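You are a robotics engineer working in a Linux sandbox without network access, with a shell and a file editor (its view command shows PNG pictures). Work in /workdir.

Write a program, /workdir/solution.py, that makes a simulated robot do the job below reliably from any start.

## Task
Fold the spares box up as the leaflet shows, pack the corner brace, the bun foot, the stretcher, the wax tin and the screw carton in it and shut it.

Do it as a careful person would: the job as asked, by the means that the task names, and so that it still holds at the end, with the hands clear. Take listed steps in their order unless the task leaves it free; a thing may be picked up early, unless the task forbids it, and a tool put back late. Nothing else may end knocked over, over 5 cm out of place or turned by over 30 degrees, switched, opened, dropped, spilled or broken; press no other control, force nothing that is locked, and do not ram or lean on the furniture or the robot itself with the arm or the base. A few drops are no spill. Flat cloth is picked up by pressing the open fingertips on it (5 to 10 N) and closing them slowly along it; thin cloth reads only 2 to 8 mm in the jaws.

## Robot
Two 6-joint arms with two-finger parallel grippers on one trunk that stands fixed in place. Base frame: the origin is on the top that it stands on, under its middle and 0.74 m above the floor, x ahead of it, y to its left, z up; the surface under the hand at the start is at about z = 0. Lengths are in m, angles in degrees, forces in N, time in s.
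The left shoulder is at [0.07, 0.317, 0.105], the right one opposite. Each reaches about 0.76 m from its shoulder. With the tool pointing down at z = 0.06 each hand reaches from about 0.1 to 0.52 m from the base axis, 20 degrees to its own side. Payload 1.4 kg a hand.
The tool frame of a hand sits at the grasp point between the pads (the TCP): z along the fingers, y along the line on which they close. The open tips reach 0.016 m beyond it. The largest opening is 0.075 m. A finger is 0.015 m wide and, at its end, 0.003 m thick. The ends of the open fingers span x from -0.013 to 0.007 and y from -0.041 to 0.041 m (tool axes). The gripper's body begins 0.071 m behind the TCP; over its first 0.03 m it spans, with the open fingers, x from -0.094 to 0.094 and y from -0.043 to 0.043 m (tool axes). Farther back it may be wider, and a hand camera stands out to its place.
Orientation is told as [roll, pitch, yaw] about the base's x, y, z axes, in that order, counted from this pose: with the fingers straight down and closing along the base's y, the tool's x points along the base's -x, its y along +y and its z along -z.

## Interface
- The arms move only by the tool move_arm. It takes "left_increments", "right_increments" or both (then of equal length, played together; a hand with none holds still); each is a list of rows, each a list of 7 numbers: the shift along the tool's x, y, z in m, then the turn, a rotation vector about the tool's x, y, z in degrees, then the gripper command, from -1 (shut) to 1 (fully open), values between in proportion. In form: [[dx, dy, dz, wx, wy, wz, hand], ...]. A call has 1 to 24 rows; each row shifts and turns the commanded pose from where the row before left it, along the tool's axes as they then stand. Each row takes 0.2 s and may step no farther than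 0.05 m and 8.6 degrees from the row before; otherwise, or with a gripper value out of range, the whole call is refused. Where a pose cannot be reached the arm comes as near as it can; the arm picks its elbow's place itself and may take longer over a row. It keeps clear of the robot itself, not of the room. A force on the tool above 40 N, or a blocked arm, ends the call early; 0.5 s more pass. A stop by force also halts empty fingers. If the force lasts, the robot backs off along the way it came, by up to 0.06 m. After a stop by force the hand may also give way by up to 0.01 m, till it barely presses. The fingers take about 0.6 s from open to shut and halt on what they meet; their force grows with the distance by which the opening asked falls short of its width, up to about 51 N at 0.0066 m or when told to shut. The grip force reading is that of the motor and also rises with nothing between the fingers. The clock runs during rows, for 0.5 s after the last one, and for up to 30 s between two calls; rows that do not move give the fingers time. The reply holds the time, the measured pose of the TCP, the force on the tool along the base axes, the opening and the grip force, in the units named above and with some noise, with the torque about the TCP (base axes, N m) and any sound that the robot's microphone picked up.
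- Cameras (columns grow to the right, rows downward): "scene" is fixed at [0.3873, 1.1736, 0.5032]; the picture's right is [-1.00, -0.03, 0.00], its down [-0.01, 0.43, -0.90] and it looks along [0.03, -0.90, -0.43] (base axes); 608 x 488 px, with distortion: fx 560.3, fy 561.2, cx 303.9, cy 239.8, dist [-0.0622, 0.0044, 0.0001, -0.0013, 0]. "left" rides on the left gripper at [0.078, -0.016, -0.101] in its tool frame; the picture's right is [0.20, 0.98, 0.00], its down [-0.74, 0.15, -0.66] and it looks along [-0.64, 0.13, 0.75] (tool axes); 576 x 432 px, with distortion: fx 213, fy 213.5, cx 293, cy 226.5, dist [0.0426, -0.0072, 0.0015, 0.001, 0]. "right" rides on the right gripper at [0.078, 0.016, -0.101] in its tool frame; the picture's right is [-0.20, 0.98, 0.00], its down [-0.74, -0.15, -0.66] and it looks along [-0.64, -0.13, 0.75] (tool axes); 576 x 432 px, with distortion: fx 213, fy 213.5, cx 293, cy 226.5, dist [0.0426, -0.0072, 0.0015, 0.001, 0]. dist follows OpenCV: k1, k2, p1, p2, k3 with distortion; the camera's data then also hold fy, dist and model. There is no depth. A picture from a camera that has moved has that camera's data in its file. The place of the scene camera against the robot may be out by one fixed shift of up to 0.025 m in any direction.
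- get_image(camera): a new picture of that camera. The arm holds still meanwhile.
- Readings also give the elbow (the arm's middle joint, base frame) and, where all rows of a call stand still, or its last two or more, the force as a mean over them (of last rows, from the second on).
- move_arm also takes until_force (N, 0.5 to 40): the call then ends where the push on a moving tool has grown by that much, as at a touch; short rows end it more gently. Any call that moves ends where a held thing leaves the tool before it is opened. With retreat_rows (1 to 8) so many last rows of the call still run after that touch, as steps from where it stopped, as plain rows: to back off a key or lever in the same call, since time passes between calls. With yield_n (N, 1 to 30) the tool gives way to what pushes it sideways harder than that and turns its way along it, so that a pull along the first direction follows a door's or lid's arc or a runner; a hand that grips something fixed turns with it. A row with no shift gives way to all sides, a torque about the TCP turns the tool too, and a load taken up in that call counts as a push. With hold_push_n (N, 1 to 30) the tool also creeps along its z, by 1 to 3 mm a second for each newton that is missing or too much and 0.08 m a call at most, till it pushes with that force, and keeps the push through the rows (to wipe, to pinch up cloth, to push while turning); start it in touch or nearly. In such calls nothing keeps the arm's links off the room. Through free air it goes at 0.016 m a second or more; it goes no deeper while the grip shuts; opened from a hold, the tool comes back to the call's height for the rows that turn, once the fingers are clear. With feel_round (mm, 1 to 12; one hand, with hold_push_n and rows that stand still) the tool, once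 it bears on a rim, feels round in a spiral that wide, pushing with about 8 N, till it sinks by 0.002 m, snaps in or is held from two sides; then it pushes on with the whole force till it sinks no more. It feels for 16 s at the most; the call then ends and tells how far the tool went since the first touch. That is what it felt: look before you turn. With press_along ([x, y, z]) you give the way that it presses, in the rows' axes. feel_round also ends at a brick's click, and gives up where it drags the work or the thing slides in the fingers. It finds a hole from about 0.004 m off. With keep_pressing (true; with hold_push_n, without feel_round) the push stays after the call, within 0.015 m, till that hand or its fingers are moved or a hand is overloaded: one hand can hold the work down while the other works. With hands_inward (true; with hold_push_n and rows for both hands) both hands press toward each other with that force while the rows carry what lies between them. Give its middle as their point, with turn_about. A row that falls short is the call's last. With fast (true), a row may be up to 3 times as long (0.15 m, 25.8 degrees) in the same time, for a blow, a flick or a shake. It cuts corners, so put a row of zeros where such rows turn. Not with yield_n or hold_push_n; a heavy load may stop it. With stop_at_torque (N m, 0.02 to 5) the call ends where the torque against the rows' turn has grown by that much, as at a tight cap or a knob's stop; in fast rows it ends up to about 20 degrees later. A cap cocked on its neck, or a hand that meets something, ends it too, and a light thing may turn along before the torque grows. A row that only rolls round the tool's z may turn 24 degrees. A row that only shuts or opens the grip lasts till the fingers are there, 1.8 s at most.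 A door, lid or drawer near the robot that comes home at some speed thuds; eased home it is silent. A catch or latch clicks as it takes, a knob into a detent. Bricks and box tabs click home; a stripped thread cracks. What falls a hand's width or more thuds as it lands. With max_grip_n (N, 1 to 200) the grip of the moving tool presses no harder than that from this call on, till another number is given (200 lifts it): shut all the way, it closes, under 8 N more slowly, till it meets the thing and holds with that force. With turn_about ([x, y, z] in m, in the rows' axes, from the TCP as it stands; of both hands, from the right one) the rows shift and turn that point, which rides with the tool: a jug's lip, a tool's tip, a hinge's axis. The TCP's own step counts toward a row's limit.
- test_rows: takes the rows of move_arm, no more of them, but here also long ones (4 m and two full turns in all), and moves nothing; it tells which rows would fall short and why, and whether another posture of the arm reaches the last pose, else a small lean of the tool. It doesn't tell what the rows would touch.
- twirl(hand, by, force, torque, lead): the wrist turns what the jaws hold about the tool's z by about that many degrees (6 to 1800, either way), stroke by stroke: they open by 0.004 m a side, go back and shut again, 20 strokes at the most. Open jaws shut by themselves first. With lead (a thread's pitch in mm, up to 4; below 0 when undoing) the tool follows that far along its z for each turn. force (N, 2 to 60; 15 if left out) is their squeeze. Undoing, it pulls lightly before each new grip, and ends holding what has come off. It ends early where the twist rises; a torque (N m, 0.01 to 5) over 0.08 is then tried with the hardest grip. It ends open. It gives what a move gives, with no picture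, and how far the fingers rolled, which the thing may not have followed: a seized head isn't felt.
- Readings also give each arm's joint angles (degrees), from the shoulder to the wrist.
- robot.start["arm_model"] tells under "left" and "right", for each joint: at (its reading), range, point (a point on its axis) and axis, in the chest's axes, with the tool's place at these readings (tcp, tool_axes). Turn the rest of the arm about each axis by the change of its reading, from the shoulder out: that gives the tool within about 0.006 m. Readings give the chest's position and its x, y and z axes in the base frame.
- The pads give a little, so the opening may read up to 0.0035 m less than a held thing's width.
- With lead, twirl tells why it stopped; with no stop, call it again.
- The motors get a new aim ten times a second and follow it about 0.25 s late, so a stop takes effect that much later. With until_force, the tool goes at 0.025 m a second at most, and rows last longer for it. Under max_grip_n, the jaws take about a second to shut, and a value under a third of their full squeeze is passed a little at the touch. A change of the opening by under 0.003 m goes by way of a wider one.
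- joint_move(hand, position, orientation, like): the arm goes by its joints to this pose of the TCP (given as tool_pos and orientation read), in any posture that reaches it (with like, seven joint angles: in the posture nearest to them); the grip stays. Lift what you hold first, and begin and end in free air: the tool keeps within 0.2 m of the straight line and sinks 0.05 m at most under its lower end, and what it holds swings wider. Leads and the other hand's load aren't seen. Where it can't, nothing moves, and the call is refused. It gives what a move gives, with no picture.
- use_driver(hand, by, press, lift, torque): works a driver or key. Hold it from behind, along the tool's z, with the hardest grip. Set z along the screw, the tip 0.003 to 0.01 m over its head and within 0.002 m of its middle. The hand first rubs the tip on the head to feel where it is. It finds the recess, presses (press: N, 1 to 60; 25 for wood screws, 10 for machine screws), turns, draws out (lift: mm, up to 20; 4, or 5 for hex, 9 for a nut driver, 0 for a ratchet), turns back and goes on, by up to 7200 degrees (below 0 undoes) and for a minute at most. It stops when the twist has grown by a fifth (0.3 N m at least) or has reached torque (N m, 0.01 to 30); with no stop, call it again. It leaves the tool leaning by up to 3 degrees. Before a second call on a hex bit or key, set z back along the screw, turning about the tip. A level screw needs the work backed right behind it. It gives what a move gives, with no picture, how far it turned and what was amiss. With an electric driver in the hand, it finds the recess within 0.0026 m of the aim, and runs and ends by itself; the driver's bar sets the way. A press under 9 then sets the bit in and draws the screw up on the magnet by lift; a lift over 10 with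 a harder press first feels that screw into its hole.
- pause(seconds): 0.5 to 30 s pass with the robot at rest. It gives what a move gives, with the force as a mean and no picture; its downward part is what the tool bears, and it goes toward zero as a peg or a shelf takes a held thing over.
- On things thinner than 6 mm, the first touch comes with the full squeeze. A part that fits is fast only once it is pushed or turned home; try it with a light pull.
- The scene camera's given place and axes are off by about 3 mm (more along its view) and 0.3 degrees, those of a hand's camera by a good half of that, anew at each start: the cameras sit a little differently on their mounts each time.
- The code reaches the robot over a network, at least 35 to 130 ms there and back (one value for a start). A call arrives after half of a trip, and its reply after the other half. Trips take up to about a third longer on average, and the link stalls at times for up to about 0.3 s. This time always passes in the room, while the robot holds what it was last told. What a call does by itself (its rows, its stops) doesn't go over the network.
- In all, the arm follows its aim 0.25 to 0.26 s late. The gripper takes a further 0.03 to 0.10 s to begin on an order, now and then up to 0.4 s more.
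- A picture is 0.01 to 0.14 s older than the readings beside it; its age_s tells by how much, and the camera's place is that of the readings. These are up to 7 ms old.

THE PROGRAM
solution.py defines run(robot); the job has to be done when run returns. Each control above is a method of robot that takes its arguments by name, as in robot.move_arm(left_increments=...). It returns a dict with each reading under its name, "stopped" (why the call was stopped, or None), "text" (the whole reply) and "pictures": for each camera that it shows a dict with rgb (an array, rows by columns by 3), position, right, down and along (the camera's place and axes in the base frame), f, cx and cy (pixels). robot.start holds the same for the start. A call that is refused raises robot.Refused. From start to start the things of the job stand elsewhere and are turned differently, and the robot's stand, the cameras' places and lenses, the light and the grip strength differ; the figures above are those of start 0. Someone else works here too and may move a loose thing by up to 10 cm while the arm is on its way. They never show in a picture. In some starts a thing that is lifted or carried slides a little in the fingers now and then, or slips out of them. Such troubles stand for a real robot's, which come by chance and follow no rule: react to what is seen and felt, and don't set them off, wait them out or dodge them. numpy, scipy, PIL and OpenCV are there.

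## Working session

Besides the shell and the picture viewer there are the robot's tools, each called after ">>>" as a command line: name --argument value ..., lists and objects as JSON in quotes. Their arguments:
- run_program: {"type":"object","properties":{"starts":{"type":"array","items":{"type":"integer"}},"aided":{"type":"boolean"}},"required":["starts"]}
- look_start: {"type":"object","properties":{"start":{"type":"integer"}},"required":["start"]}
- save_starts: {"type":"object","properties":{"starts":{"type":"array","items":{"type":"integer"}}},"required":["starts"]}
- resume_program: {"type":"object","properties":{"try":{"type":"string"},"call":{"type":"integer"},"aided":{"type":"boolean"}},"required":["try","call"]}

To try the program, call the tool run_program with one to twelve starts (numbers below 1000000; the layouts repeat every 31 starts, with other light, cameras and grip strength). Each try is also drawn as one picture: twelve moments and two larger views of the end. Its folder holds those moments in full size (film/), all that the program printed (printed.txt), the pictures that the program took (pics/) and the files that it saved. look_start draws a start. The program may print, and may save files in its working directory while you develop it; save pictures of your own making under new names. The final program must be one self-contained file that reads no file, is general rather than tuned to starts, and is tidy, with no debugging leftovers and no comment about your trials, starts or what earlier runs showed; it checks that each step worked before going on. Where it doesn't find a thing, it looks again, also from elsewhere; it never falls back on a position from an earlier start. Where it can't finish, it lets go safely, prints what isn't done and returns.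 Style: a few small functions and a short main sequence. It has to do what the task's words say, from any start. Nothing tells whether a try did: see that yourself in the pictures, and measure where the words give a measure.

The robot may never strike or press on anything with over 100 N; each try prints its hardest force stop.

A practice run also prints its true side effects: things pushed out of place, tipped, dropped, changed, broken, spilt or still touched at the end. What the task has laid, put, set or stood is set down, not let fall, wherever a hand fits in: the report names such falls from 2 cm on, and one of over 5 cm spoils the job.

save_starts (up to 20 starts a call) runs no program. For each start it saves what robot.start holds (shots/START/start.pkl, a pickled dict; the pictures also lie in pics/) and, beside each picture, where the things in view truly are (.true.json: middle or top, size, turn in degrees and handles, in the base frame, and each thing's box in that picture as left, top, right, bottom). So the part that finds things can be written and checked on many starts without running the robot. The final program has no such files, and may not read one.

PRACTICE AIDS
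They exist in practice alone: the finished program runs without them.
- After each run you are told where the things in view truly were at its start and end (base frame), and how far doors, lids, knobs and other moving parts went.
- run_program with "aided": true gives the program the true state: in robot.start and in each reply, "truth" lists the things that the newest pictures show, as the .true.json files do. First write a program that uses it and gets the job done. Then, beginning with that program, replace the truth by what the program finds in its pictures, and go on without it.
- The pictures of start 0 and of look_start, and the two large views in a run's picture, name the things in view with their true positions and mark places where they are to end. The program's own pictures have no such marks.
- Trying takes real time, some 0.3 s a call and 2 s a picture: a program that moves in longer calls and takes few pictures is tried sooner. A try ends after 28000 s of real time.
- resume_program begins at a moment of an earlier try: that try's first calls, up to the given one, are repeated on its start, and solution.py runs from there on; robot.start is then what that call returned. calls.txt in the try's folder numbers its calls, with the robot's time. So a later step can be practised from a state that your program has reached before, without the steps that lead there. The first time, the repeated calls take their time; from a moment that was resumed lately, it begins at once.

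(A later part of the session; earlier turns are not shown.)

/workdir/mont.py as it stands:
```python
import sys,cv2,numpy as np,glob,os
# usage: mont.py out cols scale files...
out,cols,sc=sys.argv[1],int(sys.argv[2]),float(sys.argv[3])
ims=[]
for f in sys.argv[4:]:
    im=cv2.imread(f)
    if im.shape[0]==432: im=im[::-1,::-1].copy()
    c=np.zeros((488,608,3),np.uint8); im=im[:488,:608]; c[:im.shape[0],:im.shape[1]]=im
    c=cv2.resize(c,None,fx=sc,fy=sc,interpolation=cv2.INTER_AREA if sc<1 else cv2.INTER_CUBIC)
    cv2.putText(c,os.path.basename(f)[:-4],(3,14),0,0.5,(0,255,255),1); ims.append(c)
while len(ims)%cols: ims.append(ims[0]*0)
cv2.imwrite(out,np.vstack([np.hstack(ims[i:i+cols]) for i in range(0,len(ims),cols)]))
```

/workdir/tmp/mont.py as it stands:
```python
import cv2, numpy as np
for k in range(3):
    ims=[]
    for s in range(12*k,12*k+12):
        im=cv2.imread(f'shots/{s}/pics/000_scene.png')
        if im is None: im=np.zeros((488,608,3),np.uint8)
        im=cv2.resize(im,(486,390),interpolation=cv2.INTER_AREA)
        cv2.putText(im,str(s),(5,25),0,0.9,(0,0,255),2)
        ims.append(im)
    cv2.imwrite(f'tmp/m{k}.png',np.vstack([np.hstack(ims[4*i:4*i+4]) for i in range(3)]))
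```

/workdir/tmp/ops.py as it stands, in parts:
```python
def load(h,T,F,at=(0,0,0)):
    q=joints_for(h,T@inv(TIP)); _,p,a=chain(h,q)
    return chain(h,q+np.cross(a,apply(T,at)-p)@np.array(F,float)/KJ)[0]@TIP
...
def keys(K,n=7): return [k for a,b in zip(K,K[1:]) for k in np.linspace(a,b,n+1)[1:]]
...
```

>>> resume_program --try "071_start0" --call 398 --aided true

```text
start 0: the program ran to its end; ended at 912 s after 45 calls; force stops 1, the hardest at 43 N; side effects: none; picture: runs/072_start0/film.png
truly, at the start (base frame, m): spares box middle [0.322, 0.347, 0.002], turned 147.0 degrees; corner brace middle [0.435, 0.632, 0.016], turned -178.0 degrees; spares box inside top [0.321, 0.346, 0.003], turned 147.0 degrees; bun foot middle [0.523, 0.565, 0.014], turned -6.0 degrees; stretcher middle [0.657, 0.497, 0.011], turned -155.0 degrees; wax tin middle [0.284, -0.018, 0.011], turned -149.0 degrees; screw carton middle [0.14, -0.204, 0.013], turned -78.0 degrees; spares box right front ear middle [0.275, 0.509, 0.002], turned to -0.0 degrees (shut 90.0, open 0.0); spares box right side middle [0.215, 0.417, 0.002], turned to 0.0 degrees (shut 90.0, open 0.0); spares box right back ear middle [0.156, 0.325, 0.002], turned to 0.0 degrees (shut 90.0, open 0.0); tape measure middle [0.198, -0.071, 0.019], turned -49.0 degrees; spares box front wall middle [0.382, 0.439, 0.002], turned to -0.0 degrees (shut 90.0, open 0.0); spares box wall top middle [0.397, 0.463, 0.002], turned to -0.0 degrees (shut 90.0, open 0.0); spares box inner wall middle [0.413, 0.487, 0.002], turned to -0.0 degrees (shut 90.0, open 0.0); spares box back wall middle [0.262, 0.255, 0.002], turned to -0.0 degrees (shut 90.0, open 0.0); spares box right lid wing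 middle [0.105, 0.229, 0.002], turned to 0.0 degrees (shut 90.0, open 0.0)
truly, at the end (base frame, m): spares box middle [0.343, 0.288, 0.002], turned 145.0 degrees; corner brace middle [0.435, 0.632, 0.016], turned -178.0 degrees; bun foot middle [0.523, 0.565, 0.014], turned -6.0 degrees; stretcher middle [0.657, 0.497, 0.011], turned -155.0 degrees; wax tin middle [0.288, -0.029, 0.011], turned -141.0 degrees; screw carton middle [0.14, -0.204, 0.013], turned -78.0 degrees; spares box right front ear middle [0.329, 0.396, 0.027], turned to 89.6 degrees (shut 90.0, open 0.0); spares box right side middle [0.259, 0.346, 0.027], turned to 89.5 degrees (shut 90.0, open 0.0); spares box right lid wing middle [0.261, 0.342, 0.03], turned to 88.0 degrees (shut 90.0, open 0.0); spares box right back ear middle [0.237, 0.264, 0.027], turned to 90.7 degrees (shut 90.0, open 0.0); spares box wall top middle [0.389, 0.355, 0.054], turned to 70.2 degrees (shut 90.0, open 0.0); spares box lid middle [0.34, 0.284, 0.05], turned to 92.4 degrees (shut 90.0, open 0.0); spares box back wall middle [0.295, 0.219, 0.027], turned to 89.7 degrees (shut 90.0, open 0.0); spares box inner wall middle [0.387, 0.352, 0.03], turned to 108.5 degrees (shut 90.0, open 0.0); spares box front wall middle [0.391, 0.357, 0.027], turned to 89.8 degrees (shut 90.0, open 0.0); spares box left side middle [0.426, 0.23, 0.027], turned to 89.5 degrees (shut 90.0, open 0.0)
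truly, parts that move: spares box right front ear turns from 90 (shut) to 0 (open) degrees: -0 at the start, -0 to 90 on the way, 89.6 at the end; spares box right side turns from 90 (shut) to 0 (open) degrees: 0 at the start, 0 to 89.6 on the way, 89.5 at the end; spares box right back ear turns from 90 (shut) to 0 (open) degrees: 0 at the start, 0 to 91.9 on the way, 90.7 at the end; spares box front wall turns from 90 (shut) to 0 (open) degrees: -0 at the start, -0 to 90.5 on the way, 89.8 at the end; spares box wall top turns from 90 (shut) to 0 (open) degrees: -0 at the start, -0 to 77.8 on the way, 70.2 at the end; spares box inner wall turns from 90 (shut) to 0 (open) degrees: -0 at the start, -0 to 116.1 on the way, 108.5 at the end; spares box back wall turns from 90 (shut) to 0 (open) degrees: -0 at the start, -0.1 to 90.6 on the way, 89.7 at the end; spares box right lid wing turns from 90 (shut) to 0 (open) degrees: 0 at the start, 0 to 88 on the way, 88 at the end
tilted t866 l[-86.1  93.2  50.1] e[-14.2   2.9   7.8] F[ 0.5 -1.2  0.8] w8 [0.339, 0.278, 0.02] 143.0 13 FL98 LW81 RW82
level t872 l[-85.2  82.7  52.5] e[-16.6  15.9   9.5] F[-1.3  3.   1.2] w8 [0.345, 0.288, 0.003] 145.0 1 FL98 LID14 LW81 RW82 BW19
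up t882 r[-50.7 -36.1 166.1] e[-1.  -5.5 -5.4] F[ 1.1 -3.3  0. ] w0 l[-85.3  83.   50.5] e[-17.2  11.1   7.5] F[0.2 2.  0.8] w8 [0.34, 0.284, 0.002] 144.0 0 LID21 FL98 RW82 BW91
45 t884 r[-51.3  -6.9 151.4] e[-2.7 -5.   0.5] F[ 0.8 -2.1 -0.3] w0 l[-85.3  83.   50.5] e[-17.2  11.1   7.5] F[-0.7  2.1  1.5] w8 [0.34, 0.284, 0.002] 144.0 0 LID37 FL98 RW82 BW91
55 t885 r[-52.2   6.5 142.4] e[-4.2 -3.7  8.9] F[ 0.  -4.8 -0.3] w0 l[-85.4  82.8  50.4] e[-17.5  14.5   7.4] F[0.  2.9 0.3] w8 [0.342, 0.287, 0.002] 144.0 0 LID44 FL98 RW84 BW91
66 t887 r[-52.7  22.4 124.1] e[-5.2 -1.4 12.7] F[ 0.7 -3.6  0.6] w0 l[-85.4  82.8  50.4] e[-17.5  14.5   7.4] F[0.  2.7 0.8] w8 [0.342, 0.287, 0.002] 144.0 0 LID56 RW86 FL98 BW91
off t889 r[-51.9  22.8 124.2] e[-5.  -1.1 12.8] F[ 0.1 -1.1  1.2] w0 [0.343, 0.288, 0.002] 146.0 0 LID56 RW86 FL98 BW90 LW86
76 t891 r[-51.9  25.5 111.8] e[-5.1  4.5 24.8] F[-0.   0.2  1.1] w0 [0.343, 0.289, 0.002] 145.0 0 LID62 RW86 FL98 BW90 LW86
84 t892 r[-50.6  28.6  92. ] e[-3.9  3.9 22.1] F[-0.  -0.6  0.9] w0 [0.343, 0.289, 0.002] 145.0 0 LID72 RW87 FL98 BW90 LW87
92 t894 r[-50.2  31.2  78.6] e[-3.6  5.3 26.1] F[ 0.9 -1.3  2.1] w0 [0.343, 0.289, 0.002] 145.0 0 LID79 RW87 FL98 BW90 LW87
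! ['stopped in row 24 (right hand): the arm was blocked (hand on something outs']
press t904 r[-47.5  20.1  55.8] e[ 0.8 -2.7 -5.6] F[0.6 1.1 0.6] w0 [0.343, 0.289, 0.002] 145.0 0 LID93 RW88 FL97 BW90 LW88
free t912 [0.343, 0.288, 0.002] 145.0 0 RW88 LID92 BW90 FL97
```

```bash
cd /workdir; d=$(ls -d runs/* | tail -1); python3 mont.py tmp/a.png 3 0.9 $(ls $d/pics/*scene.png | tail -2) $(ls $d/pics/*left.png | tail -1)
```

```text
(no output)
```

View /workdir/tmp/a.png

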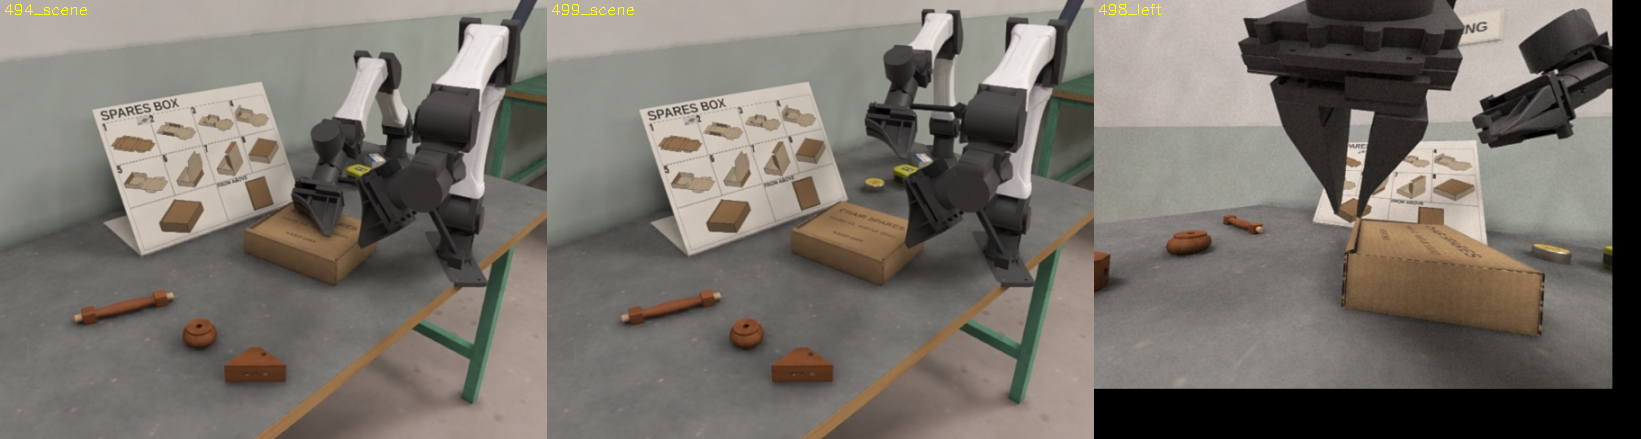

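```bash
cd /workdir; cat tmp/lay2.py; python3 - <<'E'
import pickle
L=pickle.load(open('tmp/layouts.pkl','rb')); print(type(L)); print(L[3].keys()); print(L[3]['leaflet'], L[3]['stretcher'], L[3]['spares box'])
E
```

```text
exec(open('src/kin.py').read())
import pickle
def flat(x,y,a): return pose(turn(UP,a),[x,y,0])
HALF=[(0,-336),(80,-336),(91,-293),(97,-293),(97,-286.5),(139,-270),(139,-187),(126,-163),(113,-147),(100,-141),(103.7,-141.5),(141,-141.5),(151,-121),(151,-81),(152.7,-80),(152.7,80),(151,81),(151,121),(141,141.5),(103.7,141.5),(98.5,142),(96,192.5),(72,192.5),(70,196),(42,196),(40,192.5),(0,192.5)]
L=pickle.load(open('tmp/layouts.pkl','rb')); ims=[]
for s,T in L.items():
    t=T['leaflet']; Lf=flat(*t['centre'][:2],t['yaw']); F=np.linalg.inv(flat(.06,.3,t['yaw']+90))
    im=np.full((330,230,3),255,np.uint8); px=lambda P:np.int32((apply(F,P)[:,:2]*[1,-1])*230+[40,170])
    for n,t in T.items():
        if 'size' in t and 'box' not in n:
            cv2.polylines(im,[px(apply(flat(*t['centre'][:2],t['yaw']),np.array([[1,1,0],[1,-1,0],[-1,-1,0],[-1,1,0]])*t['size']/2))],True,(0,160,0) if 'tape' in n else (0,0,200))
    t=T['spares box']; O=np.array(HALF+[(-a,b) for a,b in HALF[::-1]])/1000; B=flat(*t['centre'][:2],t['yaw']+180)
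    cv2.polylines(im,[px(apply(B,np.c_[O,0*O[:,0]]))],True,(200,0,0))
    for c,r in [((0,0,0),.045),((.06,.3,0),.04),((.06,-.3,0),.04)]: cv2.circle(im,tuple(px(np.array([c]))[0].tolist()),int(r*230),(0,0,0))
    cv2.putText(im,str(s),(5,20),0,.6,(0,0,0)); ims.append(im)
    b=F@B; print(s,'leaf edge u,v',((F@Lf)[:2,3]*1000-[96,0]).round(),'box',(b[:2,3]*1000).round(),round(np.degrees(np.arctan2(b[1,0],b[0,0]))),'corr',round(T['leaflet']['yaw']+180),end=' |\n'[s%2+1])
ims+=[ims[0]*0]
cv2.imwrite('tmp/a.png',np.vstack([np.hstack(ims[8*i:8*i+8]) for i in range(4)]))
<class 'dict'>
dict_keys(['spares box', 'corner brace', 'spares box inside', 'bun foot', 'stretcher', 'wax tin', 'screw carton', 'spares box right side', 'spares box right front ear', 'tape measure', 'spares box right back ear', 'leaflet', 'spares box front wall', 'spares box right lid wing', 'spares box wall top', 'spares box inner wall'])
{'centre': [np.float64(0.5387628120019902), np.float64(-0.0032247150362277235), 0.133], 'yaw': np.float64(-134.4320881179866), 'size': [0.42, 0.193, 0.265]} {'name': 'stretcher', 'centre': [0.492, 0.211, 0.011], 'size': [0.16, 0.021, 0.021], 'yaw': 46.0, 'tilt': 0, 'foot_top_z': [0.0, 0.021], 'box': [-14, 246, 92, 299]} {'name': 'spares box', 'centre': [0.276, 0.282, 0.002], 'size': [0.203, 0.168, 0.003], 'yaw': 122.0, 'tilt': 0, 'foot_top_z': [0.0, 0.003], 'box': [-14, 45, 159, 239]}
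```

```bash
cd /workdir; ls; ls src tmp; wc -l src/*.py tmp/lib.py tmp/ops.py; cat src/kin.py src/cam.py
```

```text
b.sh
last.sh
mont.py
pics
runs
shots
solution.py
src
start0
tmp
src:
cam.py
kin.py

tmp:
a.png
blank.png
exp1.py
exp10.py
exp11.py
exp2.py
exp3.py
exp4.py
exp5.py
exp6.py
exp7.py
exp8.py
exp9.py
fake.py
fit0.py
fit1.py
fit2.py
geo.py
grip.py
k.py
lay.py
lay2.py
layouts.pkl
leaf.py
lib.py
log.pkl
m0.png
m1.png
m2.png
mont.py
ops.py
sag.py
selfc.py
t.py
t1.py
   31 src/cam.py
   78 src/kin.py
   73 tmp/lib.py
  284 tmp/ops.py
  466 total
import numpy as np
import cv2
from scipy.spatial.transform import Rotation as Rot

UP = np.array([0.0, 0.0, 1.0])
FOOT = {"left": np.array([0.06, 0.3, 0.105]), "right": np.array([0.06, -0.3, 0.105])}
UPPER, FORE, WRIST, CRANK = 0.264, 0.2523, 0.0739, np.radians(13.76)
WRIST_TO_TCP = np.array([0.044, 0.0, 0.1664])
JOINT_LOW = np.radians([-148, -88, 2, -88, -88, -118])
JOINT_HIGH = np.radians([148, 118, 175, 88, 88, 118])


def unit(v):
    v = np.asarray(v, float)
    return v / np.linalg.norm(v)


def turn(axis, degrees):
    return Rot.from_rotvec(unit(axis) * np.radians(degrees)).as_matrix()


def pose(R=np.eye(3), p=(0, 0, 0)):
    T = np.eye(4)
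    T[:3, :3], T[:3, 3] = R, p
    return T


def apply(T, points):
    return np.asarray(points, float) @ T[:3, :3].T + T[:3, 3]


def axes(z, x):
    """Tool axes with the fingers along z and the camera's side as near to x as can be."""
    z = unit(z)
    x = unit(np.asarray(x, float) - z * np.dot(x, z))
    return np.column_stack([x, np.cross(z, x), z])


def joints_for(hand, T):
    """Azimuth, shoulder, elbow, wrist pitch, wrist yaw and roll for a tool pose; None out of reach."""
    w = T[:3, 3] - T[:3, :3] @ WRIST_TO_TCP - FOOT[hand]
    azimuth = np.arctan2(w[1], w[0])
    out = np.array([np.cos(azimuth), np.sin(azimuth), 0])
    side = np.array([-out[1], out[0], 0])
    x, z = T[:3, 0], T[:3, 2]
    yaw = np.arcsin(np.clip(z @ side, -1, 1))
    pitch = np.arctan2(z @ out, z[2]) % (2 * np.pi)
    r, h = w @ out - 0.02 - WRIST * np.sin(pitch), w[2] - WRIST * np.cos(pitch)
    c = (r * r + h * h - UPPER ** 2 - FORE ** 2) / (2 * UPPER * FORE)
    if abs(c) > 1:
        return None
    bend = np.arccos(c)
    shoulder = np.arctan2(r, h) - np.arctan2(FORE * np.sin(bend), UPPER + FORE * c)
    x0 = out * np.cos(pitch) - UP * np.sin(pitch)
    roll = np.arctan2(np.cross(x0, x) @ z, x0 @ x)
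    return np.array([azimuth, shoulder, bend + CRANK, pitch - shoulder - bend - CRANK, yaw, roll])


def room(hand, T):
    """Degrees left to the nearest joint limit at a tool pose; below zero it can't be reached."""
    q = joints_for(hand, T)
    if q is None:
        return -90.0
    return np.degrees(min((q - JOINT_LOW).min(), (JOINT_HIGH - q).min(), q[2] - CRANK - 0.15))


def chain(hand, q):
    """Tool pose at these joint angles, with a point on each joint's axis and the axes."""
    out = np.array([np.cos(q[0]), np.sin(q[0]), 0])
    side = np.array([-out[1], out[0], 0])
    lean = np.cumsum(q[1:4]) - [0, CRANK, 0]
    links = np.outer(np.sin(lean), out) + np.outer(np.cos(lean), UP)
    points = FOOT[hand] + np.cumsum([0 * out, 0.02 * out, *(links * [[UPPER], [FORE], [WRIST]]), 0 * out], axis=0)
    x0 = out * np.cos(lean[2]) - UP * np.sin(lean[2])
    z = links[2] * np.cos(q[4]) + side * np.sin(q[4])
    y0 = side * np.cos(q[4]) - links[2] * np.sin(q[4])
    R = np.column_stack([x0 * np.cos(q[5]) + y0 * np.sin(q[5]), y0 * np.cos(q[5]) - x0 * np.sin(q[5]), z])
    return pose(R, points[5] + R @ WRIST_TO_TCP), points, np.array([UP, side, side, side, -x0, z])


class View:
    """A picture with its lens and the camera's pose."""

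    def __init__(self, picture):
        self.rgb = np.asarray(picture["rgb"], np.uint8)
        self.K = np.array([[picture["f"], 0, picture["cx"]], [0, picture.get("fy", picture["f"]), picture["cy"]], [0, 0, 1.0]])
        self.dist = np.array(picture.get("dist", np.zeros(5)), float)
        R = Rot.from_matrix(np.column_stack([picture["right"], picture["down"], picture["along"]])).as_matrix()
        self.T = pose(R, picture["position"])

    def project(self, points, T=None):
        """Pixels of points in the base frame; far outside the picture for what the lens can't see."""
        T = self.T if T is None else T
        c = (np.asarray(points, float) - T[:3, 3]) @ T[:3, :3]
        depth = np.maximum(c[..., 2], 1e-4)
        x, y = c[..., 0] / depth, c[..., 1] / depth
        k1, k2, p1, p2, k3 = self.dist
        r2 = np.minimum(x * x + y * y, 3.2)
        scale = 1 + r2 * (k1 + r2 * (k2 + r2 * k3))
        x, y = np.clip(x, -4, 4), np.clip(y, -4, 4)
        u = x * scale + 2 * p1 * x * y + p2 * (r2 + 2 * x * x)
        v = y * scale + p1 * (r2 + 2 * y * y) + 2 * p2 * x * y
        return np.stack([self.K[0, 0] * u + self.K[0, 2], self.K[1, 1] * v + self.K[1, 2]], -1)

    def on_plane(self, pixels, z=0.0):
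        """Points at height z that these pixels show."""
        xy = cv2.undistortPoints(np.asarray(pixels, float).reshape(-1, 1, 2), self.K, self.dist)[:, 0]
        rays = np.column_stack([xy, np.ones(len(xy))]) @ self.T[:3, :3].T
        return self.T[:3, 3] + rays * ((z - self.T[2, 3]) / np.minimum(rays[:, 2:], -1e-3))
```

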